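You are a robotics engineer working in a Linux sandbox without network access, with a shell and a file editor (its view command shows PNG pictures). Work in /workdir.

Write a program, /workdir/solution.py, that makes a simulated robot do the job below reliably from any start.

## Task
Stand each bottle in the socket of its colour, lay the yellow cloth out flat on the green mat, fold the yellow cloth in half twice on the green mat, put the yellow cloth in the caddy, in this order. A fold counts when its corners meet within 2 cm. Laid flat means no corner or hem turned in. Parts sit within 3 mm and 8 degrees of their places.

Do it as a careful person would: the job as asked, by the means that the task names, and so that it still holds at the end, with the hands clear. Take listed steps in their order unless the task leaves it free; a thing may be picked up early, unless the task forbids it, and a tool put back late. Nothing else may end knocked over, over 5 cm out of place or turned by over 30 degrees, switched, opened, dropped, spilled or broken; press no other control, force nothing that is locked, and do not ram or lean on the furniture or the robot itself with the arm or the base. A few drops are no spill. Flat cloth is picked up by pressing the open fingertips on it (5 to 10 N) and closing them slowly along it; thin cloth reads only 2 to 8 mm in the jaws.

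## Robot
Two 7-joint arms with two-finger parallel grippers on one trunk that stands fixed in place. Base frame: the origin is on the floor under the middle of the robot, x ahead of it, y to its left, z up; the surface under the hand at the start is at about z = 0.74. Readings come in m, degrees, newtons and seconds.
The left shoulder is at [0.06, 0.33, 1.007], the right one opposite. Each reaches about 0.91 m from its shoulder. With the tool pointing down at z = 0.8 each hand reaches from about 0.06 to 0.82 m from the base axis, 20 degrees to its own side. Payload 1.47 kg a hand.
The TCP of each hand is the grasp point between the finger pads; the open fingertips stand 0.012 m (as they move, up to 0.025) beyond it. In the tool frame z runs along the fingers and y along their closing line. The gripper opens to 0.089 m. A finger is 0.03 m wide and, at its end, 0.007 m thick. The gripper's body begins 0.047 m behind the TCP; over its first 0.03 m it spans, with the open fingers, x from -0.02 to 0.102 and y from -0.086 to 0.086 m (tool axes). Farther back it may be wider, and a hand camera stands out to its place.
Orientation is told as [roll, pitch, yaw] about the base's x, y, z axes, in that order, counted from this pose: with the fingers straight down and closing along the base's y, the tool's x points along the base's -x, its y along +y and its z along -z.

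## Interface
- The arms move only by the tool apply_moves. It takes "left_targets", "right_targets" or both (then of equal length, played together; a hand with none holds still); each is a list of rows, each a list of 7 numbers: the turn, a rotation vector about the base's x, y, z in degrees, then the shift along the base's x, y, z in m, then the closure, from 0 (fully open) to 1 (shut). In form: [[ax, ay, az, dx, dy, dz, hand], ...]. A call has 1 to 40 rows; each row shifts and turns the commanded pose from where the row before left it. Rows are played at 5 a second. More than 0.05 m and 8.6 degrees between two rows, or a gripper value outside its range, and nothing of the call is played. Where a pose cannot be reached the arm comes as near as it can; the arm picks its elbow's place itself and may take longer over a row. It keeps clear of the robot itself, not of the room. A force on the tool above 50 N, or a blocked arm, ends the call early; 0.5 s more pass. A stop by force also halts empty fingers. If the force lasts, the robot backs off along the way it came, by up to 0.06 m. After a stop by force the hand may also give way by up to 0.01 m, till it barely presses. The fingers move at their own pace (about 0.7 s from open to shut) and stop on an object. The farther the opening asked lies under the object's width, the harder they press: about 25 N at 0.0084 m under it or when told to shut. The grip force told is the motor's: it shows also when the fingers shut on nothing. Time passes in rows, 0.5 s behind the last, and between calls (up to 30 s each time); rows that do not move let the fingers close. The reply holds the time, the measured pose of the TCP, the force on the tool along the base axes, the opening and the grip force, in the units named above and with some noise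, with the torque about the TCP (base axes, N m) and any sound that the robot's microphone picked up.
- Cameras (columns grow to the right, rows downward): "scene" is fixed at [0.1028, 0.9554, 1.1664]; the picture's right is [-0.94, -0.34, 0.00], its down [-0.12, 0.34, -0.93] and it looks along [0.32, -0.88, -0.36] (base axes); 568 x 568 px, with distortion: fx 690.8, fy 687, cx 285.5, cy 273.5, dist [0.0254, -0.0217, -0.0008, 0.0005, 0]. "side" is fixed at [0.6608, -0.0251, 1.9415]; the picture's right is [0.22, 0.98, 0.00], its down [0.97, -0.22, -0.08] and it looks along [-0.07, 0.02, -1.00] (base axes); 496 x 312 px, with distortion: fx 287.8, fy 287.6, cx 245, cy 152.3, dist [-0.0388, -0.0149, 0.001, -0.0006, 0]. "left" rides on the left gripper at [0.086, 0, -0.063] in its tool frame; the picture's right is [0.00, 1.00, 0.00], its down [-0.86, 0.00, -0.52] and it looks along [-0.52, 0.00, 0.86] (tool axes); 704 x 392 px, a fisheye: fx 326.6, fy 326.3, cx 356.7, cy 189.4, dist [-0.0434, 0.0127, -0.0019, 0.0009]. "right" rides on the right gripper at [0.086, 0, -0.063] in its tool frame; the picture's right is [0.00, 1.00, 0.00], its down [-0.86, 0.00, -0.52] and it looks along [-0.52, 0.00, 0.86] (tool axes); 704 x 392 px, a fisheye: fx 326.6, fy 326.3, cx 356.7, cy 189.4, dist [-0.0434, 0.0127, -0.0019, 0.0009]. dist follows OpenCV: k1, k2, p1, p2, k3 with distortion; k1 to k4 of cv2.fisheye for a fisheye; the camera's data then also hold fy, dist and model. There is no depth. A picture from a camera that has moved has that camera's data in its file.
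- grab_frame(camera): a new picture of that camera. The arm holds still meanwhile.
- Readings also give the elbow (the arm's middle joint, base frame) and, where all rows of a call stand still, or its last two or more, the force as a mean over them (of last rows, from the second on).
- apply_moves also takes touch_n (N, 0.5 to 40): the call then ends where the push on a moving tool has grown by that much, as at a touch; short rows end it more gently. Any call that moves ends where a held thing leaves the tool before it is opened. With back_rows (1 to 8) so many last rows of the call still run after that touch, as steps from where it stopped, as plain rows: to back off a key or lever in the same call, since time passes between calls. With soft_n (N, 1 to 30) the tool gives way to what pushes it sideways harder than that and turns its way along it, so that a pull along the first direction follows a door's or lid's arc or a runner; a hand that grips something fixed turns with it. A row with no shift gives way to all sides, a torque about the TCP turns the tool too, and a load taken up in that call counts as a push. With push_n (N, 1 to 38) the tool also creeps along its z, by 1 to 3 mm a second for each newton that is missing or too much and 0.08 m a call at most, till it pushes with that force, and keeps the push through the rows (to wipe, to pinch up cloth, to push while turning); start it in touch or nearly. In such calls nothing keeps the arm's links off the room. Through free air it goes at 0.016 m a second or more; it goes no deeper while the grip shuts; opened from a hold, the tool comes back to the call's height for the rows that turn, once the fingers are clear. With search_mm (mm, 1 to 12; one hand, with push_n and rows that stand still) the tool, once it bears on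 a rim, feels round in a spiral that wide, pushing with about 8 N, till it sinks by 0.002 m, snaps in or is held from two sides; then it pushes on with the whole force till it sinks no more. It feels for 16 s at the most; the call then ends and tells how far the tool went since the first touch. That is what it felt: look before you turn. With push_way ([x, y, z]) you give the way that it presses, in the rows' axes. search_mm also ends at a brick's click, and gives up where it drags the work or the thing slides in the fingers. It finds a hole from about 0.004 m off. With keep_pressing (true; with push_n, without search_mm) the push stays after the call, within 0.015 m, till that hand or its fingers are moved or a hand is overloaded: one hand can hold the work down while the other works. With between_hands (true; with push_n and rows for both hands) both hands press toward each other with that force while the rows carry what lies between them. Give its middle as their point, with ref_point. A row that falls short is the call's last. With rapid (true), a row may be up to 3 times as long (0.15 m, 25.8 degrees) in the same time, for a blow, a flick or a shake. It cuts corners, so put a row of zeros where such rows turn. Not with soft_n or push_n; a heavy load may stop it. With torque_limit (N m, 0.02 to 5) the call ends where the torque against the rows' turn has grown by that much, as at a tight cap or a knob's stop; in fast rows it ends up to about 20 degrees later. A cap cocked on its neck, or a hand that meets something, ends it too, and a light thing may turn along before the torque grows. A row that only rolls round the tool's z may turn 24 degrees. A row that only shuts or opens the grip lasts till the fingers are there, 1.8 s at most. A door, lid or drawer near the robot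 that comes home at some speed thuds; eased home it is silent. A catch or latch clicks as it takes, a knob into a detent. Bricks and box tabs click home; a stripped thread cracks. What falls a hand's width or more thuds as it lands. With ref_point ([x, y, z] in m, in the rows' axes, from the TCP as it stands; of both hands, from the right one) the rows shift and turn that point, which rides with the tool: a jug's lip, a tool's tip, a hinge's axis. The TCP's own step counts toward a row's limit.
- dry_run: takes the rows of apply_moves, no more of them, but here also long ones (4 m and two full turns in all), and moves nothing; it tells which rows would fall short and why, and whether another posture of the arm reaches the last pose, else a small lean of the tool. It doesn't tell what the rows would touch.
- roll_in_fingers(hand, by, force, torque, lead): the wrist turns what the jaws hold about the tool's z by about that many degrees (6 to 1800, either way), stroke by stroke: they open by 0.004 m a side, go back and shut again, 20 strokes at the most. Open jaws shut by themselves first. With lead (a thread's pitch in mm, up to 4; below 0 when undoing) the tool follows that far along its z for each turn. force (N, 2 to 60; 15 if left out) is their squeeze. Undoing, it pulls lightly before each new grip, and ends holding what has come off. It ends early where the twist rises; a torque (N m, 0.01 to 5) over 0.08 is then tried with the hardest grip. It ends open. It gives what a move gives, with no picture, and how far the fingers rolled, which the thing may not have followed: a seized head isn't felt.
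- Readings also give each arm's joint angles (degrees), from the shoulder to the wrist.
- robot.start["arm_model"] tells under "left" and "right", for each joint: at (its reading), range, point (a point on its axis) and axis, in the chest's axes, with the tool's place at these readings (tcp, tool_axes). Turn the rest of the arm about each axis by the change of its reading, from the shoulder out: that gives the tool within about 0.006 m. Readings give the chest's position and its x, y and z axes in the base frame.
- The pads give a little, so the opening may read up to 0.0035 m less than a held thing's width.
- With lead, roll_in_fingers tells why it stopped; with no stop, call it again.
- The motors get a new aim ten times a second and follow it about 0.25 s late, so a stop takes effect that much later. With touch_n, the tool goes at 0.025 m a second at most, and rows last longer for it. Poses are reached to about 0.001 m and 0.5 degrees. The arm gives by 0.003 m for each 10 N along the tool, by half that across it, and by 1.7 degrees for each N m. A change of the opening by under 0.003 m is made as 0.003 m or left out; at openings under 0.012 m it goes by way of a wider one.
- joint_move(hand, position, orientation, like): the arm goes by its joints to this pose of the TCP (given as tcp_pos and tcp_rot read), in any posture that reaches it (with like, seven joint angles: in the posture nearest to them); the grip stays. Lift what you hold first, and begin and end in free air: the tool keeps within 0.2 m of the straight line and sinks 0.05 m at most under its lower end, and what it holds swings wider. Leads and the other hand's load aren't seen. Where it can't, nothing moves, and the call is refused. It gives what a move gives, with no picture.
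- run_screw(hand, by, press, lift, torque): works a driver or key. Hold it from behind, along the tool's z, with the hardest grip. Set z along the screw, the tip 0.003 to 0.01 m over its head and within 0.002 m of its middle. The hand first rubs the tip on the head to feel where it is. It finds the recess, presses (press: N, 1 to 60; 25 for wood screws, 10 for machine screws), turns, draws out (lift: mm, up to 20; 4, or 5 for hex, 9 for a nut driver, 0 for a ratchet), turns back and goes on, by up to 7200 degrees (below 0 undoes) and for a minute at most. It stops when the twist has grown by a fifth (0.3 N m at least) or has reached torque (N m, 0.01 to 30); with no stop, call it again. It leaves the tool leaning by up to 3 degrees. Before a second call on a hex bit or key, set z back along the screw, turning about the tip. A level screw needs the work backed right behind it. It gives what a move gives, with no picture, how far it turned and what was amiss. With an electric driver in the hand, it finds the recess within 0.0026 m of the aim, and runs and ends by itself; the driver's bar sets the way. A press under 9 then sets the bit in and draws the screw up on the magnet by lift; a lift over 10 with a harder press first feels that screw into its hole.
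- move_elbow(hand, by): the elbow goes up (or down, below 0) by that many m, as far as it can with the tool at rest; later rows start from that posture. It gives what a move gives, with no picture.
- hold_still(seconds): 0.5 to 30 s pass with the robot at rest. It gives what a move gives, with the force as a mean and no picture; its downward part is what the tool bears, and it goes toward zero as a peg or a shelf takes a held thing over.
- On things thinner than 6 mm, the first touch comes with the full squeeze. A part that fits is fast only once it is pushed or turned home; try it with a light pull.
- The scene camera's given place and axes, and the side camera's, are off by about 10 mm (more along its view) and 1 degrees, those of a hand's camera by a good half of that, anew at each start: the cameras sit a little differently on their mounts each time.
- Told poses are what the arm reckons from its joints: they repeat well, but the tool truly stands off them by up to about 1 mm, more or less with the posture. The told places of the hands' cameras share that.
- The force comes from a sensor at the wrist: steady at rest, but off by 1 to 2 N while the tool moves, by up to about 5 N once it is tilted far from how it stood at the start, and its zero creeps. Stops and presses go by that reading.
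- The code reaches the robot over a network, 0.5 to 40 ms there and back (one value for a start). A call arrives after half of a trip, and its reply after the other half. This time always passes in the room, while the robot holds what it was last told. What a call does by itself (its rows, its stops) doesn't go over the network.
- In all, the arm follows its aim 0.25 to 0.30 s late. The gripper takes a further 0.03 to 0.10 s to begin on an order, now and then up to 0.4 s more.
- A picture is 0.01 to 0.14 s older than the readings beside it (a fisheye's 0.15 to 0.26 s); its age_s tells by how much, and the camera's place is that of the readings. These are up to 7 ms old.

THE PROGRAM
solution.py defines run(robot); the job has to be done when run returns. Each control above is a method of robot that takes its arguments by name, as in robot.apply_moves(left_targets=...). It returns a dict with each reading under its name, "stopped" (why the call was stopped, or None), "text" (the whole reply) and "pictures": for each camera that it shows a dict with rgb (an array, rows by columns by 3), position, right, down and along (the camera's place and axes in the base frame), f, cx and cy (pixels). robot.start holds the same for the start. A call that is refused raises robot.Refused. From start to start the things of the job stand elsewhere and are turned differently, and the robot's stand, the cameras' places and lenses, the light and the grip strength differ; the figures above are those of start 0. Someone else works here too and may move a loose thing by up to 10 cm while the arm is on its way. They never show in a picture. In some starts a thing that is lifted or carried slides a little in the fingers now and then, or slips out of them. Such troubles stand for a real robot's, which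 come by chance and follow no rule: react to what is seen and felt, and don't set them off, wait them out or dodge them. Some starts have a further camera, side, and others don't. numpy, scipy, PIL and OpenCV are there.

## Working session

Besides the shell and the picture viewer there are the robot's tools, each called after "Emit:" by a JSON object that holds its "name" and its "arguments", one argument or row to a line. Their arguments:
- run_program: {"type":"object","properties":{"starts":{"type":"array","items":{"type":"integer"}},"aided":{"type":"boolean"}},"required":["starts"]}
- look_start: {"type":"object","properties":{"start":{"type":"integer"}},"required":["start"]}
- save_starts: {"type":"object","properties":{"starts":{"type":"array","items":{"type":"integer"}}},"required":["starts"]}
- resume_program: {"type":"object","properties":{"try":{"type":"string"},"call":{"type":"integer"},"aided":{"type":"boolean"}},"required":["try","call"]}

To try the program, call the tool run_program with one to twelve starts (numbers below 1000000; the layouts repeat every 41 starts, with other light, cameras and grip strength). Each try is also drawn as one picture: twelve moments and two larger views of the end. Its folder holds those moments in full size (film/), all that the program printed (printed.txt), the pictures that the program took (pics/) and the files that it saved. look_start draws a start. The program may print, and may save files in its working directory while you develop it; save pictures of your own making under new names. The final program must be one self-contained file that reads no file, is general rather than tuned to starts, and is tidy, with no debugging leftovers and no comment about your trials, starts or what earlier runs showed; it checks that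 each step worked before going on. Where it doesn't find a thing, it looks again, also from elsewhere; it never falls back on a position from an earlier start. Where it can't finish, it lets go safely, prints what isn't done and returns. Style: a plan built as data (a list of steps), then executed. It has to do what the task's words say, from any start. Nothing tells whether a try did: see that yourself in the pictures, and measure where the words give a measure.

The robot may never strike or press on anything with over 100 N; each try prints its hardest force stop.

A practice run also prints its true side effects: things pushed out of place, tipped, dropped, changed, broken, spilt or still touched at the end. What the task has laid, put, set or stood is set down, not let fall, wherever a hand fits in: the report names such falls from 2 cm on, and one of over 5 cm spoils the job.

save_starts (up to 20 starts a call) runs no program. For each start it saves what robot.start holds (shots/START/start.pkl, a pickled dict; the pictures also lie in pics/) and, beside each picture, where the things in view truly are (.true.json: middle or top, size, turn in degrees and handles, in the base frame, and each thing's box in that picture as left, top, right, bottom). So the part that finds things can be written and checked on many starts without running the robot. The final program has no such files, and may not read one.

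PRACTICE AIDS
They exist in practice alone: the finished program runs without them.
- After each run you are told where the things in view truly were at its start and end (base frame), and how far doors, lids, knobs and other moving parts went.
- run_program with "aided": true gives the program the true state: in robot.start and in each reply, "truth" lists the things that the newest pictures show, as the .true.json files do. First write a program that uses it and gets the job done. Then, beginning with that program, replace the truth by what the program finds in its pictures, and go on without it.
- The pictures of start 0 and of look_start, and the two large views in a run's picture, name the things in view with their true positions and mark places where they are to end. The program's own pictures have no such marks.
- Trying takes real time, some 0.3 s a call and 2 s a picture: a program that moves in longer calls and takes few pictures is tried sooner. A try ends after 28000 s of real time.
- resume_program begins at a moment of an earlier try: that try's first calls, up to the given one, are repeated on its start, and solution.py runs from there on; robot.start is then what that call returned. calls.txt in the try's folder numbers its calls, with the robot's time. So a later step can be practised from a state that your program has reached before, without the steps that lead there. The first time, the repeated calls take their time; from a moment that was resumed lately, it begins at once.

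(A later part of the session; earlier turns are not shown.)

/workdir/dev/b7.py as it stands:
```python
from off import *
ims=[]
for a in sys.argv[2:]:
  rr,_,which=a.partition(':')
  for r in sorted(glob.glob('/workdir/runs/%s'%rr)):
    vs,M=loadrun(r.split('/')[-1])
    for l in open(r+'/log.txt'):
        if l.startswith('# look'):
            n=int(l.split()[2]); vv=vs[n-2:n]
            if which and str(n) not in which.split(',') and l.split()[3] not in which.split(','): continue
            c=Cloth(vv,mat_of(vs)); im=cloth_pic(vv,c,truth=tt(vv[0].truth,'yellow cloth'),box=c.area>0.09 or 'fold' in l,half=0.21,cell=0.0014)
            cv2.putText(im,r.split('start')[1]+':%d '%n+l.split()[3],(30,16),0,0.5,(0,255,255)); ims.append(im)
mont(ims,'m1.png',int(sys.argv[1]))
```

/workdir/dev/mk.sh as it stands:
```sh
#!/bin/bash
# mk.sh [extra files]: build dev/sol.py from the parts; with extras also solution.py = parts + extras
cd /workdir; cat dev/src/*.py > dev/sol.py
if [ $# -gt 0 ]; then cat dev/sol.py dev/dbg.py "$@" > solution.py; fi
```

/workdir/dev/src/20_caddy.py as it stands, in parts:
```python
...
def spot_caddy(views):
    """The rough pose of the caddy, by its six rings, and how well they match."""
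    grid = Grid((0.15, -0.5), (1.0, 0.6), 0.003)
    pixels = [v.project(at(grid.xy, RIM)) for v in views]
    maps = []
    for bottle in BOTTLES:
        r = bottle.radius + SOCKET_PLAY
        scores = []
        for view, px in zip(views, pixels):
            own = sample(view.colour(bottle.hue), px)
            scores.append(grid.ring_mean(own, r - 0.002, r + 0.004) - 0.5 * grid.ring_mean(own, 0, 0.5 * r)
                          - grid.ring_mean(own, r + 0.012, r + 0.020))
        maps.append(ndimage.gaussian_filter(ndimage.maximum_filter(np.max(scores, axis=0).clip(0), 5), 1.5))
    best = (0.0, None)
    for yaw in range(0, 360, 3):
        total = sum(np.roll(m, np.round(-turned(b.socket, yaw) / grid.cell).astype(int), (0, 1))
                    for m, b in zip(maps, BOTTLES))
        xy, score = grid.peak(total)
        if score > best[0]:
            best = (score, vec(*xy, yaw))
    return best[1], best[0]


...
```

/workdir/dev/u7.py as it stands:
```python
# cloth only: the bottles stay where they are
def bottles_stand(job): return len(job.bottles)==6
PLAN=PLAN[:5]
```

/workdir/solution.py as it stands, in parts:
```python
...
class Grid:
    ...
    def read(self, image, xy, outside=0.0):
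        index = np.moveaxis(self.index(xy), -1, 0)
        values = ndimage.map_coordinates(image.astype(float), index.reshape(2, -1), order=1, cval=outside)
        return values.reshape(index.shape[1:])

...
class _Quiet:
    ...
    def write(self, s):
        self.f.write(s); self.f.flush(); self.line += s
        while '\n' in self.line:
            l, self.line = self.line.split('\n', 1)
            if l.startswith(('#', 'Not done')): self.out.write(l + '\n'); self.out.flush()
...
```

Emit:
{"name": "run_program", "arguments": {
  "starts": [1,2,3,9,19,34],
  "aided": true
}}

```text
start 1: the program crashed; ended at 8 s after 4 calls; force stops 0; side effects: none; picture: runs/040_start1/film.png
truly, at the start (base frame, m): bike wash bottle middle [0.368, -0.117, 0.803], turned -110.0 degrees; wet lube bottle middle [0.36, -0.039, 0.799], turned -97.0 degrees; chain cleaner bottle middle [0.37, 0.035, 0.798], turned -84.0 degrees; dry lube bottle middle [0.472, 0.037, 0.799], turned -70.0 degrees; frame polish bottle middle [0.465, -0.035, 0.794], turned -70.0 degrees; tyre sealant bottle middle [0.474, -0.115, 0.801], turned -70.0 degrees; yellow cloth middle [0.503, 0.299, 0.76], its own corners [[0.525, 0.154, 0.741], [0.514, 0.3, 0.741], [0.388, 0.401, 0.741], [0.598, 0.312, 0.741]], 30% lying open; green mat top [0.56, 0.125, 0.74], turned -90.0 degrees; caddy top [0.425, -0.041, 0.744], turned -90.0 degrees; folded red jersey middle [0.455, -0.375, 0.771], turned -89.0 degrees; care caddy middle [0.46, -0.075, 0.755], turned -90.0 degrees; folded red jersey middle [0.465, -0.37, 0.75], turned -91.0 degrees
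truly, at the end (base frame, m): bike wash bottle middle [0.368, -0.117, 0.803], turned -110.0 degrees; wet lube bottle middle [0.36, -0.039, 0.799], turned -97.0 degrees; chain cleaner bottle middle [0.37, 0.035, 0.798], turned -84.0 degrees; dry lube bottle middle [0.472, 0.037, 0.799], turned -70.0 degrees; frame polish bottle middle [0.465, -0.035, 0.794], turned -70.0 degrees; tyre sealant bottle middle [0.474, -0.115, 0.801], turned -70.0 degrees; yellow cloth middle [0.503, 0.299, 0.76], its own corners [[0.525, 0.154, 0.741], [0.514, 0.3, 0.741], [0.388, 0.401, 0.741], [0.598, 0.312, 0.741]], 30% lying open; green mat top [0.56, 0.125, 0.74], turned -90.0 degrees; caddy top [0.425, -0.041, 0.744], turned -90.0 degrees; care caddy middle [0.46, -0.075, 0.755], turned -90.0 degrees; folded red jersey middle [0.455, -0.375, 0.771], turned -89.0 degrees; folded red jersey middle [0.465, -0.37, 0.75], turned -91.0 degrees; red junior jersey middle [0.773, 0.35, 0.772], its own corners (two of the hem, then the upper outer ends) [[0.694, 0.345, 0.741], [0.766, 0.354, 0.741], [0.822, 0.251, 0.741], [0.718, 0.426, 0.741]], the middle of its top edge [0.857, 0.327, 0.745], 21% lying open
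Traceback (most recent call last):
  File "solution.py", line 1622, in run
    replan(); _run(robot); print('# real %.0f'%(_time.time()-_T0))
              ~~~~^^^^^^^
  File "solution.py", line 1496, in run
    while look_over(job, failures):
          ~~~~~~~~~^^^^^^^^^^^^^^^
  File "solution.py", line 1472, in look_over
    survey(job)
    ~~~~~~^^^^^
  File "solution.py", line 1615, in survey
    try: _survey(job)
         ~~~~~~~^^^^^
  File "solution.py", line 892, in survey
    caddy, _ = max((fit_caddy(views, guess) for guess in guesses), key=lambda fit: fit[1])
               ~~~^^^^^^^^^^^^^^^^^^^^^^^^^^^^^^^^^^^^^^^^^^^^^^^^^^^^^^^^^^^^^^^^^^^^^^^^
  File "solution.py", line 892, in <genexpr>
    caddy, _ = max((fit_caddy(views, guess) for guess in guesses), key=lambda fit: fit[1])
                    ~~~~~~~~~^^^^^^^^^^^^^^
  File "solution.py", line 593, in fit_caddy
    x = start = np.concatenate([caddy, [0.0], *mounts])
                ~~~~~~~~~~~~~~^^^^^^^^^^^^^^^^^^^^^^^^^
ValueError: setting an array element with a sequence. The requested array has an inhomogeneous shape after 1 dimensions. The detected shape was (2,) + inhomogeneous part.

start 2: the program crashed; ended at 7 s after 4 calls; force stops 0; side effects: none; picture: runs/040_start2/film.png
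truly, at the start (base frame, m): bike wash bottle middle [0.368, -0.117, 0.803], turned -110.0 degrees; wet lube bottle middle [0.36, -0.039, 0.799], turned -97.0 degrees; chain cleaner bottle middle [0.37, 0.035, 0.798], turned -84.0 degrees; dry lube bottle middle [0.472, 0.037, 0.799], turned -70.0 degrees; frame polish bottle middle [0.465, -0.035, 0.794], turned -70.0 degrees; tyre sealant bottle middle [0.474, -0.115, 0.801], turned -70.0 degrees; yellow cloth middle [0.505, 0.372, 0.762], its own corners [[0.549, 0.255, 0.742], [0.553, 0.376, 0.746], [0.393, 0.468, 0.741], [0.58, 0.37, 0.749]], 27% lying open; green mat top [0.56, 0.125, 0.74], turned -90.0 degrees; caddy top [0.425, -0.041, 0.744], turned -90.0 degrees; care caddy middle [0.46, -0.075, 0.755], turned -90.0 degrees; folded red jersey middle [0.455, -0.375, 0.771], turned -89.0 degrees; folded red jersey middle [0.465, -0.37, 0.75], turned -91.0 degrees
truly, at the end (base frame, m): bike wash bottle middle [0.368, -0.117, 0.803], turned -110.0 degrees; wet lube bottle middle [0.36, -0.039, 0.799], turned -97.0 degrees; chain cleaner bottle middle [0.37, 0.035, 0.798], turned -84.0 degrees; dry lube bottle middle [0.472, 0.037, 0.799], turned -70.0 degrees; frame polish bottle middle [0.465, -0.035, 0.794], turned -70.0 degrees; tyre sealant bottle middle [0.474, -0.115, 0.801], turned -70.0 degrees; yellow cloth middle [0.505, 0.372, 0.762], its own corners [[0.549, 0.255, 0.742], [0.553, 0.376, 0.746], [0.393, 0.468, 0.741], [0.58, 0.37, 0.749]], 27% lying open; green mat top [0.56, 0.125, 0.74], turned -90.0 degrees; caddy top [0.425, -0.041, 0.744], turned -90.0 degrees; care caddy middle [0.46, -0.075, 0.755], turned -90.0 degrees; folded red jersey middle [0.455, -0.375, 0.771], turned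 -89.0 degrees; folded red jersey middle [0.465, -0.37, 0.75], turned -91.0 degrees; red junior jersey middle [0.773, 0.35, 0.772], its own corners (two of the hem, then the upper outer ends) [[0.694, 0.345, 0.741], [0.766, 0.354, 0.741], [0.822, 0.251, 0.741], [0.718, 0.426, 0.741]], the middle of its top edge [0.857, 0.327, 0.745], 21% lying open
Traceback (most recent call last):
  File "solution.py", line 1622, in run
    replan(); _run(robot); print('# real %.0f'%(_time.time()-_T0))
              ~~~~^^^^^^^
  File "solution.py", line 1496, in run
    while look_over(job, failures):
          ~~~~~~~~~^^^^^^^^^^^^^^^
  File "solution.py", line 1472, in look_over
    survey(job)
    ~~~~~~^^^^^
  File "solution.py", line 1615, in survey
    try: _survey(job)
         ~~~~~~~^^^^^
  File "solution.py", line 892, in survey
    caddy, _ = max((fit_caddy(views, guess) for guess in guesses), key=lambda fit: fit[1])
               ~~~^^^^^^^^^^^^^^^^^^^^^^^^^^^^^^^^^^^^^^^^^^^^^^^^^^^^^^^^^^^^^^^^^^^^^^^^
  File "solution.py", line 892, in <genexpr>
    caddy, _ = max((fit_caddy(views, guess) for guess in guesses), key=lambda fit: fit[1])
                    ~~~~~~~~~^^^^^^^^^^^^^^
  File "solution.py", line 593, in fit_caddy
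    x = start = np.concatenate([caddy, [0.0], *mounts])
                ~~~~~~~~~~~~~~^^^^^^^^^^^^^^^^^^^^^^^^^
ValueError: setting an array element with a sequence. The requested array has an inhomogeneous shape after 1 dimensions. The detected shape was (2,) + inhomogeneous part.

start 3: the program crashed; ended at 8 s after 4 calls; force stops 0; side effects: none; picture: runs/040_start3/film.png
truly, at the start (base frame, m): bike wash bottle middle [0.318, -0.117, 0.803], turned -110.0 degrees; wet lube bottle middle [0.31, -0.039, 0.799], turned -97.0 degrees; chain cleaner bottle middle [0.32, 0.035, 0.798], turned -84.0 degrees; dry lube bottle middle [0.422, 0.037, 0.799], turned -70.0 degrees; frame polish bottle middle [0.415, -0.035, 0.794], turned -70.0 degrees; tyre sealant bottle middle [0.424, -0.115, 0.801], turned -70.0 degrees; yellow cloth middle [0.466, 0.319, 0.761], its own corners [[0.502, 0.197, 0.743], [0.498, 0.316, 0.741], [0.348, 0.429, 0.741], [0.551, 0.316, 0.746]], 30% lying open; green mat top [0.51, 0.125, 0.74], turned -90.0 degrees; caddy top [0.375, -0.041, 0.744], turned -90.0 degrees; folded red jersey middle [0.405, -0.375, 0.771], turned -89.0 degrees; care caddy middle [0.41, -0.075, 0.755], turned -90.0 degrees; folded red jersey middle [0.415, -0.37, 0.75], turned -91.0 degrees; red junior jersey middle [0.723, 0.35, 0.772], its own corners (two of the hem, then the upper outer ends) [[0.644, 0.345, 0.741], [0.716, 0.353, 0.741], [0.772, 0.251, 0.741], [0.668, 0.426, 0.741]], the middle of its top edge [0.807, 0.327, 0.745], 21% lying open
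truly, at the end (base frame, m): bike wash bottle middle [0.318, -0.117, 0.803], turned -110.0 degrees; wet lube bottle middle [0.31, -0.039, 0.799], turned -97.0 degrees; chain cleaner bottle middle [0.32, 0.035, 0.798], turned -84.0 degrees; dry lube bottle middle [0.422, 0.037, 0.799], turned -70.0 degrees; frame polish bottle middle [0.415, -0.035, 0.794], turned -70.0 degrees; tyre sealant bottle middle [0.424, -0.115, 0.801], turned -70.0 degrees; yellow cloth middle [0.466, 0.319, 0.761], its own corners [[0.502, 0.197, 0.743], [0.498, 0.316, 0.741], [0.348, 0.429, 0.741], [0.551, 0.316, 0.746]], 30% lying open; green mat top [0.51, 0.125, 0.74], turned -90.0 degrees; caddy top [0.375, -0.041, 0.744], turned -90.0 degrees; care caddy middle [0.41, -0.075, 0.755], turned -90.0 degrees; red junior jersey middle [0.723, 0.35, 0.772], its own corners (two of the hem, then the upper outer ends) [[0.644, 0.345, 0.741], [0.716, 0.353, 0.741], [0.772, 0.251, 0.741], [0.668, 0.426, 0.741]], the middle of its top edge [0.807, 0.327, 0.745], 21% lying open; folded red jersey middle [0.405, -0.375, 0.771], turned -89.0 degrees; folded red jersey middle [0.415, -0.37, 0.75], turned -91.0 degrees
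Traceback (most recent call last):
  File "solution.py", line 1622, in run
    replan(); _run(robot); print('# real %.0f'%(_time.time()-_T0))
              ~~~~^^^^^^^
  File "solution.py", line 1496, in run
    while look_over(job, failures):
          ~~~~~~~~~^^^^^^^^^^^^^^^
  File "solution.py", line 1472, in look_over
    survey(job)
    ~~~~~~^^^^^
  File "solution.py", line 1615, in survey
    try: _survey(job)
         ~~~~~~~^^^^^
  File "solution.py", line 892, in survey
    caddy, _ = max((fit_caddy(views, guess) for guess in guesses), key=lambda fit: fit[1])
               ~~~^^^^^^^^^^^^^^^^^^^^^^^^^^^^^^^^^^^^^^^^^^^^^^^^^^^^^^^^^^^^^^^^^^^^^^^^
  File "solution.py", line 892, in <genexpr>
    caddy, _ = max((fit_caddy(views, guess) for guess in guesses), key=lambda fit: fit[1])
                    ~~~~~~~~~^^^^^^^^^^^^^^
  File "solution.py", line 593, in fit_caddy
    x = start = np.concatenate([caddy, [0.0], *mounts])
                ~~~~~~~~~~~~~~^^^^^^^^^^^^^^^^^^^^^^^^^
ValueError: setting an array element with a sequence. The requested array has an inhomogeneous shape after 1 dimensions. The detected shape was (2,) + inhomogeneous part.

start 9: the program crashed; ended at 8 s after 4 calls; force stops 0; side effects: none; picture: runs/040_start9/film.png
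truly, at the start (base frame, m): bike wash bottle middle [0.368, -0.117, 0.803], turned -110.0 degrees; wet lube bottle middle [0.36, -0.039, 0.799], turned -97.0 degrees; chain cleaner bottle middle [0.37, 0.035, 0.798], turned -84.0 degrees; dry lube bottle middle [0.472, 0.037, 0.799], turned -70.0 degrees; frame polish bottle middle [0.465, -0.035, 0.794], turned -70.0 degrees; tyre sealant bottle middle [0.474, -0.115, 0.801], turned -70.0 degrees; yellow cloth middle [0.53, 0.347, 0.764], its own corners [[0.528, 0.196, 0.748], [0.522, 0.344, 0.741], [0.491, 0.457, 0.745], [0.565, 0.316, 0.769]], 19% lying open; green mat top [0.56, 0.125, 0.74], turned -90.0 degrees; caddy top [0.425, -0.041, 0.744], turned -90.0 degrees; folded red jersey middle [0.455, -0.375, 0.771], turned -89.0 degrees; care caddy middle [0.46, -0.075, 0.755], turned -90.0 degrees; folded red jersey middle [0.465, -0.371, 0.75], turned -91.0 degrees
truly, at the end (base frame, m): bike wash bottle middle [0.368, -0.117, 0.803], turned -110.0 degrees; wet lube bottle middle [0.36, -0.039, 0.799], turned -97.0 degrees; chain cleaner bottle middle [0.37, 0.035, 0.798], turned -84.0 degrees; dry lube bottle middle [0.472, 0.037, 0.799], turned -70.0 degrees; frame polish bottle middle [0.465, -0.035, 0.794], turned -70.0 degrees; tyre sealant bottle middle [0.474, -0.115, 0.801], turned -70.0 degrees; yellow cloth middle [0.53, 0.347, 0.764], its own corners [[0.528, 0.196, 0.748], [0.522, 0.344, 0.741], [0.491, 0.457, 0.745], [0.565, 0.316, 0.769]], 19% lying open; green mat top [0.56, 0.125, 0.74], turned -90.0 degrees; caddy top [0.425, -0.041, 0.744], turned -90.0 degrees; care caddy middle [0.46, -0.075, 0.755], turned -90.0 degrees; folded red jersey middle [0.455, -0.375, 0.771], turned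 -89.0 degrees; folded red jersey middle [0.465, -0.371, 0.75], turned -91.0 degrees; red junior jersey middle [0.773, 0.349, 0.772], its own corners (two of the hem, then the upper outer ends) [[0.694, 0.345, 0.741], [0.766, 0.353, 0.741], [0.822, 0.251, 0.741], [0.718, 0.426, 0.741]], the middle of its top edge [0.857, 0.327, 0.745], 21% lying open
Traceback (most recent call last):
  File "solution.py", line 1622, in run
    replan(); _run(robot); print('# real %.0f'%(_time.time()-_T0))
              ~~~~^^^^^^^
  File "solution.py", line 1496, in run
    while look_over(job, failures):
          ~~~~~~~~~^^^^^^^^^^^^^^^
  File "solution.py", line 1472, in look_over
    survey(job)
    ~~~~~~^^^^^
  File "solution.py", line 1615, in survey
    try: _survey(job)
         ~~~~~~~^^^^^
  File "solution.py", line 892, in survey
    caddy, _ = max((fit_caddy(views, guess) for guess in guesses), key=lambda fit: fit[1])
               ~~~^^^^^^^^^^^^^^^^^^^^^^^^^^^^^^^^^^^^^^^^^^^^^^^^^^^^^^^^^^^^^^^^^^^^^^^^
  File "solution.py", line 892, in <genexpr>
    caddy, _ = max((fit_caddy(views, guess) for guess in guesses), key=lambda fit: fit[1])
                    ~~~~~~~~~^^^^^^^^^^^^^^
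  File "solution.py", line 593, in fit_caddy
    x = start = np.concatenate([caddy, [0.0], *mounts])
                ~~~~~~~~~~~~~~^^^^^^^^^^^^^^^^^^^^^^^^^
ValueError: setting an array element with a sequence. The requested array has an inhomogeneous shape after 1 dimensions. The detected shape was (2,) + inhomogeneous part.

start 19: the program crashed; ended at 6 s after 3 calls; force stops 0; side effects: none; picture: runs/040_start19/film.png
truly, at the start (base frame, m): bike wash bottle middle [0.318, -0.217, 0.803], turned -110.0 degrees; wet lube bottle middle [0.31, -0.139, 0.799], turned -97.0 degrees; chain cleaner bottle middle [0.32, -0.065, 0.798], turned -84.0 degrees; dry lube bottle middle [0.422, -0.063, 0.799], turned -70.0 degrees; frame polish bottle middle [0.415, -0.135, 0.794], turned -70.0 degrees; tyre sealant bottle middle [0.424, -0.215, 0.801], turned -70.0 degrees; yellow cloth middle [0.449, 0.246, 0.758], its own corners [[0.466, 0.093, 0.743], [0.447, 0.229, 0.741], [0.354, 0.35, 0.741], [0.551, 0.264, 0.741]], 31% lying open; green mat top [0.51, 0.025, 0.74], turned -90.0 degrees; caddy top [0.375, -0.141, 0.744], turned -90.0 degrees; folded red jersey middle [0.405, -0.475, 0.771], turned -89.0 degrees; folded red jersey middle [0.415, -0.471, 0.75], turned -91.0 degrees; care caddy middle [0.41, -0.175, 0.755], turned -90.0 degrees; red junior jersey middle [0.723, 0.249, 0.772], its own corners (two of the hem, then the upper outer ends) [[0.644, 0.245, 0.741], [0.716, 0.253, 0.741], [0.772, 0.151, 0.741], [0.668, 0.326, 0.741]], the middle of its top edge [0.807, 0.227, 0.745], 21% lying open
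truly, at the end (base frame, m): bike wash bottle middle [0.318, -0.217, 0.803], turned -110.0 degrees; wet lube bottle middle [0.31, -0.139, 0.799], turned -97.0 degrees; chain cleaner bottle middle [0.32, -0.065, 0.798], turned -84.0 degrees; dry lube bottle middle [0.422, -0.063, 0.799], turned -70.0 degrees; frame polish bottle middle [0.415, -0.135, 0.794], turned -70.0 degrees; tyre sealant bottle middle [0.424, -0.215, 0.801], turned -70.0 degrees; yellow cloth middle [0.449, 0.246, 0.758], its own corners [[0.466, 0.093, 0.743], [0.447, 0.229, 0.741], [0.354, 0.35, 0.741], [0.551, 0.264, 0.741]], 31% lying open; green mat top [0.51, 0.025, 0.74], turned -90.0 degrees; caddy top [0.375, -0.141, 0.744], turned -90.0 degrees; care caddy middle [0.41, -0.175, 0.755], turned -90.0 degrees; red junior jersey middle [0.723, 0.249, 0.772], its own corners (two of the hem, then the upper outer ends) [[0.644, 0.245, 0.741], [0.716, 0.253, 0.741], [0.772, 0.151, 0.741], [0.668, 0.326, 0.741]], the middle of its top edge [0.807, 0.227, 0.745], 21% lying open; new bearing middle [0.538, 0.513, 0.762], turned -90.0 degrees; scrap tin middle [0.625, 0.475, 0.754], turned -90.0 degrees; folded red jersey middle [0.405, -0.475, 0.771], turned -89.0 degrees
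Traceback (most recent call last):
  File "solution.py", line 1622, in run
    replan(); _run(robot); print('# real %.0f'%(_time.time()-_T0))
              ~~~~^^^^^^^
  File "solution.py", line 1496, in run
    while look_over(job, failures):
          ~~~~~~~~~^^^^^^^^^^^^^^^
  File "solution.py", line 1472, in look_over
    survey(job)
    ~~~~~~^^^^^
  File "solution.py", line 1615, in survey
    try: _survey(job)
         ~~~~~~~^^^^^
  File "solution.py", line 892, in survey
    caddy, _ = max((fit_caddy(views, guess) for guess in guesses), key=lambda fit: fit[1])
               ~~~^^^^^^^^^^^^^^^^^^^^^^^^^^^^^^^^^^^^^^^^^^^^^^^^^^^^^^^^^^^^^^^^^^^^^^^^
  File "solution.py", line 892, in <genexpr>
    caddy, _ = max((fit_caddy(views, guess) for guess in guesses), key=lambda fit: fit[1])
                    ~~~~~~~~~^^^^^^^^^^^^^^
  File "solution.py", line 593, in fit_caddy
    x = start = np.concatenate([caddy, [0.0], *mounts])
                ~~~~~~~~~~~~~~^^^^^^^^^^^^^^^^^^^^^^^^^
ValueError: setting an array element with a sequence. The requested array has an inhomogeneous shape after 1 dimensions. The detected shape was (2,) + inhomogeneous part.

start 34: the program crashed; ended at 6 s after 3 calls; force stops 0; side effects: none; picture: runs/040_start34/film.png
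truly, at the start (base frame, m): bike wash bottle middle [0.418, -0.217, 0.803], turned -110.0 degrees; wet lube bottle middle [0.41, -0.139, 0.799], turned -97.0 degrees; chain cleaner bottle middle [0.42, -0.065, 0.798], turned -84.0 degrees; dry lube bottle middle [0.522, -0.063, 0.799], turned -70.0 degrees; frame polish bottle middle [0.515, -0.135, 0.794], turned -70.0 degrees; tyre sealant bottle middle [0.524, -0.215, 0.801], turned -70.0 degrees; yellow cloth middle [0.558, 0.262, 0.763], its own corners [[0.592, 0.138, 0.741], [0.581, 0.264, 0.741], [0.445, 0.378, 0.745], [0.622, 0.255, 0.748]], 25% lying open; green mat top [0.61, 0.025, 0.74], turned -90.0 degrees; caddy top [0.475, -0.141, 0.744], turned -90.0 degrees; folded red jersey middle [0.505, -0.474, 0.771], turned -89.0 degrees; folded red jersey middle [0.515, -0.47, 0.75], turned -91.0 degrees; care caddy middle [0.51, -0.175, 0.755], turned -90.0 degrees
truly, at the end (base frame, m): bike wash bottle middle [0.418, -0.217, 0.803], turned -110.0 degrees; wet lube bottle middle [0.41, -0.139, 0.799], turned -97.0 degrees; chain cleaner bottle middle [0.42, -0.065, 0.798], turned -84.0 degrees; dry lube bottle middle [0.522, -0.063, 0.799], turned -70.0 degrees; frame polish bottle middle [0.515, -0.135, 0.794], turned -70.0 degrees; tyre sealant bottle middle [0.524, -0.215, 0.801], turned -70.0 degrees; yellow cloth middle [0.558, 0.262, 0.763], its own corners [[0.592, 0.138, 0.741], [0.581, 0.264, 0.741], [0.445, 0.378, 0.745], [0.622, 0.255, 0.748]], 25% lying open; green mat top [0.61, 0.025, 0.74], turned -90.0 degrees; caddy top [0.475, -0.141, 0.744], turned -90.0 degrees; care caddy middle [0.51, -0.175, 0.755], turned -90.0 degrees; new bearing middle [0.638, 0.513, 0.762], turned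 -90.0 degrees; red junior jersey middle [0.823, 0.25, 0.772], its own corners (two of the hem, then the upper outer ends) [[0.744, 0.245, 0.741], [0.816, 0.254, 0.741], [0.872, 0.151, 0.741], [0.768, 0.327, 0.741]], the middle of its top edge [0.907, 0.227, 0.745], 21% lying open; folded red jersey middle [0.505, -0.474, 0.771], turned -89.0 degrees; folded red jersey middle [0.515, -0.47, 0.75], turned -91.0 degrees; scrap tin middle [0.725, 0.475, 0.754], turned -90.0 degrees
Traceback (most recent call last):
  File "solution.py", line 1622, in run
    replan(); _run(robot); print('# real %.0f'%(_time.time()-_T0))
              ~~~~^^^^^^^
  File "solution.py", line 1496, in run
    while look_over(job, failures):
          ~~~~~~~~~^^^^^^^^^^^^^^^
  File "solution.py", line 1472, in look_over
    survey(job)
    ~~~~~~^^^^^
  File "solution.py", line 1615, in survey
    try: _survey(job)
         ~~~~~~~^^^^^
  File "solution.py", line 892, in survey
    caddy, _ = max((fit_caddy(views, guess) for guess in guesses), key=lambda fit: fit[1])
               ~~~^^^^^^^^^^^^^^^^^^^^^^^^^^^^^^^^^^^^^^^^^^^^^^^^^^^^^^^^^^^^^^^^^^^^^^^^
  File "solution.py", line 892, in <genexpr>
    caddy, _ = max((fit_caddy(views, guess) for guess in guesses), key=lambda fit: fit[1])
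                    ~~~~~~~~~^^^^^^^^^^^^^^
  File "solution.py", line 593, in fit_caddy
    x = start = np.concatenate([caddy, [0.0], *mounts])
                ~~~~~~~~~~~~~~^^^^^^^^^^^^^^^^^^^^^^^^^
ValueError: setting an array element with a sequence. The requested array has an inhomogeneous shape after 1 dimensions. The detected shape was (2,) + inhomogeneous part.
```

```bash
cd /workdir; python3 - <<'E'
import re
p='dev/src/20_caddy.py'; s=open(p).read()
s=s.replace('''    """The rough pose of the caddy, by its six rings, and how well they match."""''','''    """The rough pose of the caddy, by its six rings, or None."""''').replace("    return best[1], best[0]\n","    return best[1]\n")
open(p,'w').write(s)
E
dev/mk.sh dev/rep.py dev/u7.py; python3 -m py_compile solution.py; nproc; free -g
```

```text
2
               total        used        free      shared  buff/cache   available
Mem:               3           0           3           0           0           3
Swap:              0           0           0
```

Emit:
{"name": "run_program", "arguments": {
  "starts": [1,19],
  "aided": true
}}

```text
start 1: the program ran to its end; ended at 614 s after 311 calls; force stops 1, the hardest at 50 N; side effects: none; picture: runs/041_start1/film.png
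truly, at the start (base frame, m): bike wash bottle middle [0.368, -0.117, 0.803], turned -110.0 degrees; wet lube bottle middle [0.36, -0.039, 0.799], turned -97.0 degrees; chain cleaner bottle middle [0.37, 0.035, 0.798], turned -84.0 degrees; dry lube bottle middle [0.472, 0.037, 0.799], turned -70.0 degrees; frame polish bottle middle [0.465, -0.035, 0.794], turned -70.0 degrees; tyre sealant bottle middle [0.474, -0.115, 0.801], turned -70.0 degrees; yellow cloth middle [0.503, 0.299, 0.76], its own corners [[0.525, 0.154, 0.741], [0.514, 0.3, 0.741], [0.388, 0.401, 0.741], [0.598, 0.312, 0.741]], 30% lying open; green mat top [0.56, 0.125, 0.74], turned -90.0 degrees; caddy top [0.425, -0.041, 0.744], turned -90.0 degrees; folded red jersey middle [0.455, -0.375, 0.771], turned -89.0 degrees; care caddy middle [0.46, -0.075, 0.755], turned -90.0 degrees; folded red jersey middle [0.465, -0.37, 0.75], turned -91.0 degrees
truly, at the end (base frame, m): bike wash bottle middle [0.368, -0.117, 0.803], turned -110.0 degrees; wet lube bottle middle [0.36, -0.039, 0.799], turned -97.0 degrees; chain cleaner bottle middle [0.37, 0.035, 0.798], turned -84.0 degrees; dry lube bottle middle [0.472, 0.037, 0.799], turned -70.0 degrees; frame polish bottle middle [0.465, -0.035, 0.794], turned -70.0 degrees; tyre sealant bottle middle [0.474, -0.115, 0.801], turned -70.0 degrees; yellow cloth middle [0.461, 0.315, 0.741], its own corners [[0.624, 0.467, 0.743], [0.604, 0.162, 0.745], [0.298, 0.163, 0.741], [0.32, 0.467, 0.75]], 100% lying open; green mat top [0.56, 0.125, 0.74], turned -90.0 degrees; caddy top [0.425, -0.041, 0.744], turned -90.0 degrees; care caddy middle [0.46, -0.075, 0.755], turned -90.0 degrees; new bearing middle [0.588, 0.613, 0.762], turned -90.0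 degrees
# look 10 start A0.29 |0.30 z 1 1 1 1 t46
# look 12 spread(2,0?) A0.49 |0.49 z 2 1 1 1 t81
# TROUBLE flatten stopped in row 11 (left hand): the force on the tool passed its limit at 50 N (the readings are from after the stop); the commanded pose is now the measured one t101
# look 14 spread(2,1) A0.31 |0.32 z 2 10 18 9 t119
# look 16 spread(2,1) A0.99 box 303 303 311 316 f18 |0.96 z 1 5 13 1 d 291 294 420 432 t161
# look 20+ draw_back A1.02 box 307 314 315 315 f14 |1.00 z 1 9 18 1 d 296 308 430 439 t180
# look 22 spread(3,0) A1.03 box 309 313 315 317 f22 |0.99 z 8 7 1 18 d 292 295 401 440 t217
# look 26+ draw_back A1.03 box 311 312 315 316 f20 |0.99 z 8 9 1 18 d 291 295 402 441 t234
# look 28 spread(0,1) A1.03 box 307 313 316 322 f19 |0.99 z 7 14 1 19 d 294 297 412 441 t275
# look 32+ draw_back A1.03 box 310 313 316 317 f17 |1.00 z 6 14 1 11 d 300 303 419 442 t293
# look 34 spread(0,1) A1.03 box 311 313 316 317 f16 |0.99 z 10 9 1 11 d 298 303 420 441 t324
# look 38+ draw_back A1.03 box 310 314 315 317 f15 |1.00 z 9 9 1 10 d 302 304 422 442 t341
# look 40 spread(0,1) A1.03 box 306 313 317 317 f15 |1.00 z 7 4 1 10 d 298 305 419 442 t374
# look 44+ draw_back A1.03 box 310 314 315 316 f15 |1.00 z 5 4 1 10 d 301 304 419 444 t392
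# look 48+ spread(0,1) A1.04 box 313 314 316 316 f15 |1.00 z 3 8 1 10 d 304 306 419 448 t426
# look 52+ draw_back A1.03 box 311 314 316 317 f15 |0.99 z 3 8 1 10 d 305 306 420 448 t444
# look 56+ spread(0,1) A1.03 box 309 314 315 317 f15 |1.00 z 14 4 1 10 d 298 303 419 440 t484
# look 60+ draw_back A1.03 box 313 314 316 316 f14 |1.00 z 13 4 1 10 d 300 303 420 441 t503
# look 62 spread(0,1) A1.03 box 307 312 317 317 f15 |0.99 z 10 8 1 10 d 300 304 417 444 t540
# look 66+ draw_back A1.03 box 308 314 315 317 f16 |1.00 z 3 9 1 10 d 304 304 418 448 t556
# look 68 spread(0,1) A1.03 box 307 313 317 318 f15 |0.99 z 12 5 1 10 d 301 304 415 442 t594
# look 72+ draw_back A1.03 box 309 315 315 317 f15 |1.00 z 3 5 1 10 d 304 305 417 446 t613
Not done: lay the cloth out flat
Not done: fold the cloth in half
Not done: fold the cloth in half again
# real 1180

start 19: the program ran to its end; ended at 764 s after 320 calls; force stops 0; side effects: none; picture: runs/041_start19/film.png
truly, at the start (base frame, m): bike wash bottle middle [0.318, -0.217, 0.803], turned -110.0 degrees; wet lube bottle middle [0.31, -0.139, 0.799], turned -97.0 degrees; chain cleaner bottle middle [0.32, -0.065, 0.798], turned -84.0 degrees; dry lube bottle middle [0.422, -0.063, 0.799], turned -70.0 degrees; frame polish bottle middle [0.415, -0.135, 0.794], turned -70.0 degrees; tyre sealant bottle middle [0.424, -0.215, 0.801], turned -70.0 degrees; yellow cloth middle [0.449, 0.246, 0.758], its own corners [[0.466, 0.093, 0.743], [0.447, 0.229, 0.741], [0.354, 0.35, 0.741], [0.551, 0.264, 0.741]], 31% lying open; green mat top [0.51, 0.025, 0.74], turned -90.0 degrees; caddy top [0.375, -0.141, 0.744], turned -90.0 degrees; folded red jersey middle [0.405, -0.475, 0.771], turned -89.0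 degrees; folded red jersey middle [0.415, -0.471, 0.75], turned -91.0 degrees; care caddy middle [0.41, -0.175, 0.755], turned -90.0 degrees; red junior jersey middle [0.723, 0.249, 0.772], its own corners (two of the hem, then the upper outer ends) [[0.644, 0.245, 0.741], [0.716, 0.253, 0.741], [0.772, 0.151, 0.741], [0.668, 0.326, 0.741]], the middle of its top edge [0.807, 0.227, 0.745], 21% lying open
truly, at the end (base frame, m): bike wash bottle middle [0.318, -0.217, 0.803], turned -110.0 degrees; wet lube bottle middle [0.31, -0.139, 0.799], turned -97.0 degrees; chain cleaner bottle middle [0.32, -0.065, 0.798], turned -84.0 degrees; dry lube bottle middle [0.422, -0.063, 0.799], turned -70.0 degrees; frame polish bottle middle [0.415, -0.135, 0.794], turned -70.0 degrees; tyre sealant bottle middle [0.424, -0.215, 0.801], turned -70.0 degrees; yellow cloth middle [0.496, 0.223, 0.743], its own corners [[0.55, 0.37, 0.748], [0.371, 0.382, 0.749], [0.339, 0.077, 0.742], [0.564, 0.074, 0.754]], 80% lying open; green mat top [0.51, 0.025, 0.74], turned -90.0 degrees; caddy top [0.375, -0.141, 0.744], turned -90.0 degrees; new bearing middle [0.538, 0.513, 0.762], turned -90.0 degrees; care caddy middle [0.41, -0.175, 0.755], turned -90.0 degrees; scrap tin middle [0.625, 0.475, 0.754], turned -90.0 degrees; red junior jersey middle [0.723, 0.25, 0.772], its own corners (two of the hem, then the upper outer ends) [[0.644, 0.245, 0.741], [0.716, 0.253, 0.741], [0.772, 0.151, 0.741], [0.668, 0.326, 0.741]], the middle of its top edge [0.807, 0.227, 0.745], 21% lying open
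# look 10 start A0.31 |0.31 z 3 1 1 1 t45
# look 12 spread(2?,3) A1.01 box 306 311 314 319 f28 |0.97 z 3 12 3 1 d 277 292 394 446 t86
# look 16+ draw_back A1.03 box 311 312 314 317 f9 |0.98 z 3 11 1 1 d 301 311 427 447 t104
# TROUBLE flatten the cloth slipped from the fingers t121
# look 20+ spread(2,3) A0.34 |0.34 z 1 4 8 10 t145
# look 22 spread(1?,0?) A0.74 |0.71 z 4 14 1 13 t183
# look 24 spread(1?,0?) A0.77 |0.75 z 2 2 1 14 t222
# look 26 spread(2,1?) A0.75 |0.72 z 18 4 12 13 t262
# look 28 shake_out A0.21 |0.22 z 1 19 37 1 t302
# look 30 spread(2?,3?) A0.44 |0.43 z 1 1 1 2 t346
# look 32 spread(2?,3?) A0.66 |0.64 z 1 5 6 24 t381
# look 34 spread(1,0?) A0.77 |0.74 z 7 16 1 10 t420
# look 36 spread(0?,3?) A0.80 |0.77 z 6 16 1 14 t460
# look 38 spread(0?,3?) A0.82 |0.78 z 6 16 1 16 t494
# look 40 spread(0?,3?) A0.83 |0.80 z 5 16 1 13 t527
# look 42 spread(0?,3?) A0.84 |0.80 z 8 10 2 14 t560
# look 44 spread(0?,3?) A0.84 |0.81 z 5 11 2 14 t593
# look 46 spread(0?,3?) A0.84 |0.80 z 5 11 2 14 t629
# look 48 spread(0?,3?) A0.84 |0.81 z 7 10 2 14 t663
# look 50 spread(0?,3?) A0.84 |0.80 z 7 9 2 14 t697
# look 52 spread(0?,3?) A0.84 |0.81 z 6 9 3 14 t731
# look 54 spread(0?,3?) A0.84 |0.80 z 8 9 2 14 t763
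Not done: lay the cloth out flat
Not done: fold the cloth in half
Not done: fold the cloth in half again
# real 1645
```

```bash
cd /workdir/dev; sed -i 's/n=int(l.split()\[2\])/n=int(l.split()[2].rstrip("+"))/' b7.py; python3 b7.py 4 041_start1:12,14,16,20,22,26,48,72 041_start19:12,16,20,22,24,34,38,54; grep -n -B12 -A6 "TROUBLE" ../runs/041_start1/log.txt | cut -c1-260
```

```text
25-   . n2 t76.1 r3 l[0.5277, 0.4958, 0.756] y135 l[-15.0, -15.0] F[-0.3, -0.2, -0.4] g21.6 b[0.3 1.2] p[0.3 1.2] r[0.5278, 0.1557, 0.757] y-135 l[-15.0, 15.0] F[-0.6, 0.4, 0.4] g22.4 b[-0.27  1.07] p[-0.27  1.07] 
26-   . n4 t77.5 r2 l[0.5398, 0.5082, 0.8166] y135 l[-15.0, -15.0] F[-0.1, 0.2, -0.6] g21.6 b[0.3  1.21] p[0.3  1.21] r[0.5393, 0.1436, 0.8172] y-135 l[-15.0, 15.0] F[-0.4, 0.3, 0.6] g22.4 b[-0.28  1.09] p[-0.28  1.09] 
27-   . n4 t79.0 r1 l[0.5399, 0.5084, 0.9406] y135 l[-15.0, -15.0] F[-0.1, -0.1, -0.1] g21.6 b[0.3  1.23] p[0.3  1.23] r[0.5396, 0.1431, 0.9401] y-135 l[-14.0, 15.0] F[-0.4, 0.0, 0.8] g22.4 b[-0.27  1.12] p[-0.27  1.12] 
28-   . n11 t81.8 r2 l[0.3709, 0.4752, 1.0392] y180 l[22.0, 0.0] F[0.2, 0.1, -0.3] g15.6 b[0.21 1.26] p[0.21 1.26] r[0.3715, 0.1761, 1.0396] y-180 l[22.0, 0.0] F[-0.5, 0.4, 0.0] g13.2 b[-0.26  1.27] p[-0.26  1.27] 
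29-# look 12 spread(2,0?) A0.49 |0.49 z 2 1 1 1 t81
30-== flatten call? 81.8
31-   . n17 t86.3 r3 l[0.5339, 0.4807, 0.754] y164 l[-0.0, -0.0] F[-0.1, 0.0, -0.3] g46.0 b[0.27 1.25] p[0.27 1.25] r[0.3602, 0.2633, 0.7538] y-88 l[-0.0, -0.0] F[-0.3, -0.1, 0.2] g45.5 b[-0.17  1.08] p[-0.17  1.09] 
32-   . n3 t87.5 r2 l[0.5342, 0.4799, 0.7429] y164 l[0.0, 0.0] F[0.0, -0.1, -0.5] g46.0 b[0.27 1.25] p[0.27 1.25] r[0.3609, 0.2635, 0.743] y-88 l[0.0, 0.0] F[-0.1, 0.3, 0.1] g45.5 b[-0.17  1.08] p[-0.17  1.08] 
33-   . n3 t89.2 r5 l[0.5355, 0.4801, 0.7405] y164 l[0.0, -0.0] F[-1.8, -0.8, 9.0] g44.4 b[0.27 1.25] p[0.27 1.25] r[0.3633, 0.264, 0.741] y-88 l[1.0, 0.0] F[-0.1, -1.6, 6.7] g46.4 b[-0.17  1.08] p[-0.17  1.08] 
34-   . n9 t97.6 r23 l[0.5354, 0.4784, 0.7423] y164 l[0.0, -0.0] F[-2.9, -3.0, 7.5] g6.8 b[0.27 1.25] p[0.27 1.25] r[0.3641, 0.265, 0.743] y-88 l[0.0, 1.0] F[1.1, 0.4, 7.3] g2.0 b[-0.17  1.08] p[-0.17  1.08] 
35-   . n3 t98.8 r4 l[0.5306, 0.4792, 0.8139] y164 l[0.0, 0.0] F[-2.1, -2.9, -0.7] g6.4 b[0.27 1.27] p[0.27 1.27] r[0.3582, 0.2615, 0.814] y-88 l[-0.0, -0.0] F[2.0, 2.5, 0.3] g2.0 b[-0.17  1.11] p[-0.17  1.11] 
36-   . n15 t101.4 r10 l[0.4546, 0.4611, 0.9811] y227 l[-0.0, -17.0] F[-0.9, 0.9, -0.1] g4.4 b[0.26 1.31] p[0.26 1.31] r[0.3837, 0.2143, 0.9822] y-89 l[0.0, 17.0] F[-0.3, 0.0, 1.0] g2.0 b[-0.29  1.22] p[-0.34  1.26]  stopped in row 11 (left hand): the force on
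37:# TROUBLE flatten stopped in row 11 (left hand): the force on the tool passed its limit at 50 N (the readings are from after the stop); the commanded pose is now the measured one t101
38-Trouble at 'lay the cloth out flat': stopped in row 11 (left hand): the force on the tool passed its limit at 50 N (the readings are from after the stop); the commanded pose is now the measured one
39-   . n2 t102.6 r5 r[0.3831, 0.2139, 0.9797] y-89 l[0.0, 17.0] F[-0.2, 0.1, 0.2] g22.0 b[-0.29  1.22] p[-0.29  1.22] 
40-   . n14 t106.0 r16 r[0.269, -0.3192, 1.0006] y-180 l[0.0, 0.0] F[-0.2, 0.4, 0.8] g88.9 b[-0.33  1.22] p[-0.32  1.22] 
41-   . n30 t112.5 r29 l[0.5906, 0.3355, 0.7657] y227 l[0.0, 0.0] F[-0.7, 0.5, 0.3] g4.0 b[0.25 1.25] p[0.25 1.25] 
42-   . n2 t113.7 r4 l[0.5899, 0.3356, 0.7665] y227 l[0.0, 0.0] F[0.0, 0.3, -0.5] g29.9 b[0.25 1.25] p[0.25 1.25] 
43-   . n5 t115.3 r3 l[0.5904, 0.3354, 0.9396] y227 l[0.0, 0.0] F[-0.1, 0.0, -0.8] g29.9 b[0.24 1.29] p[0.24 1.29] 
```

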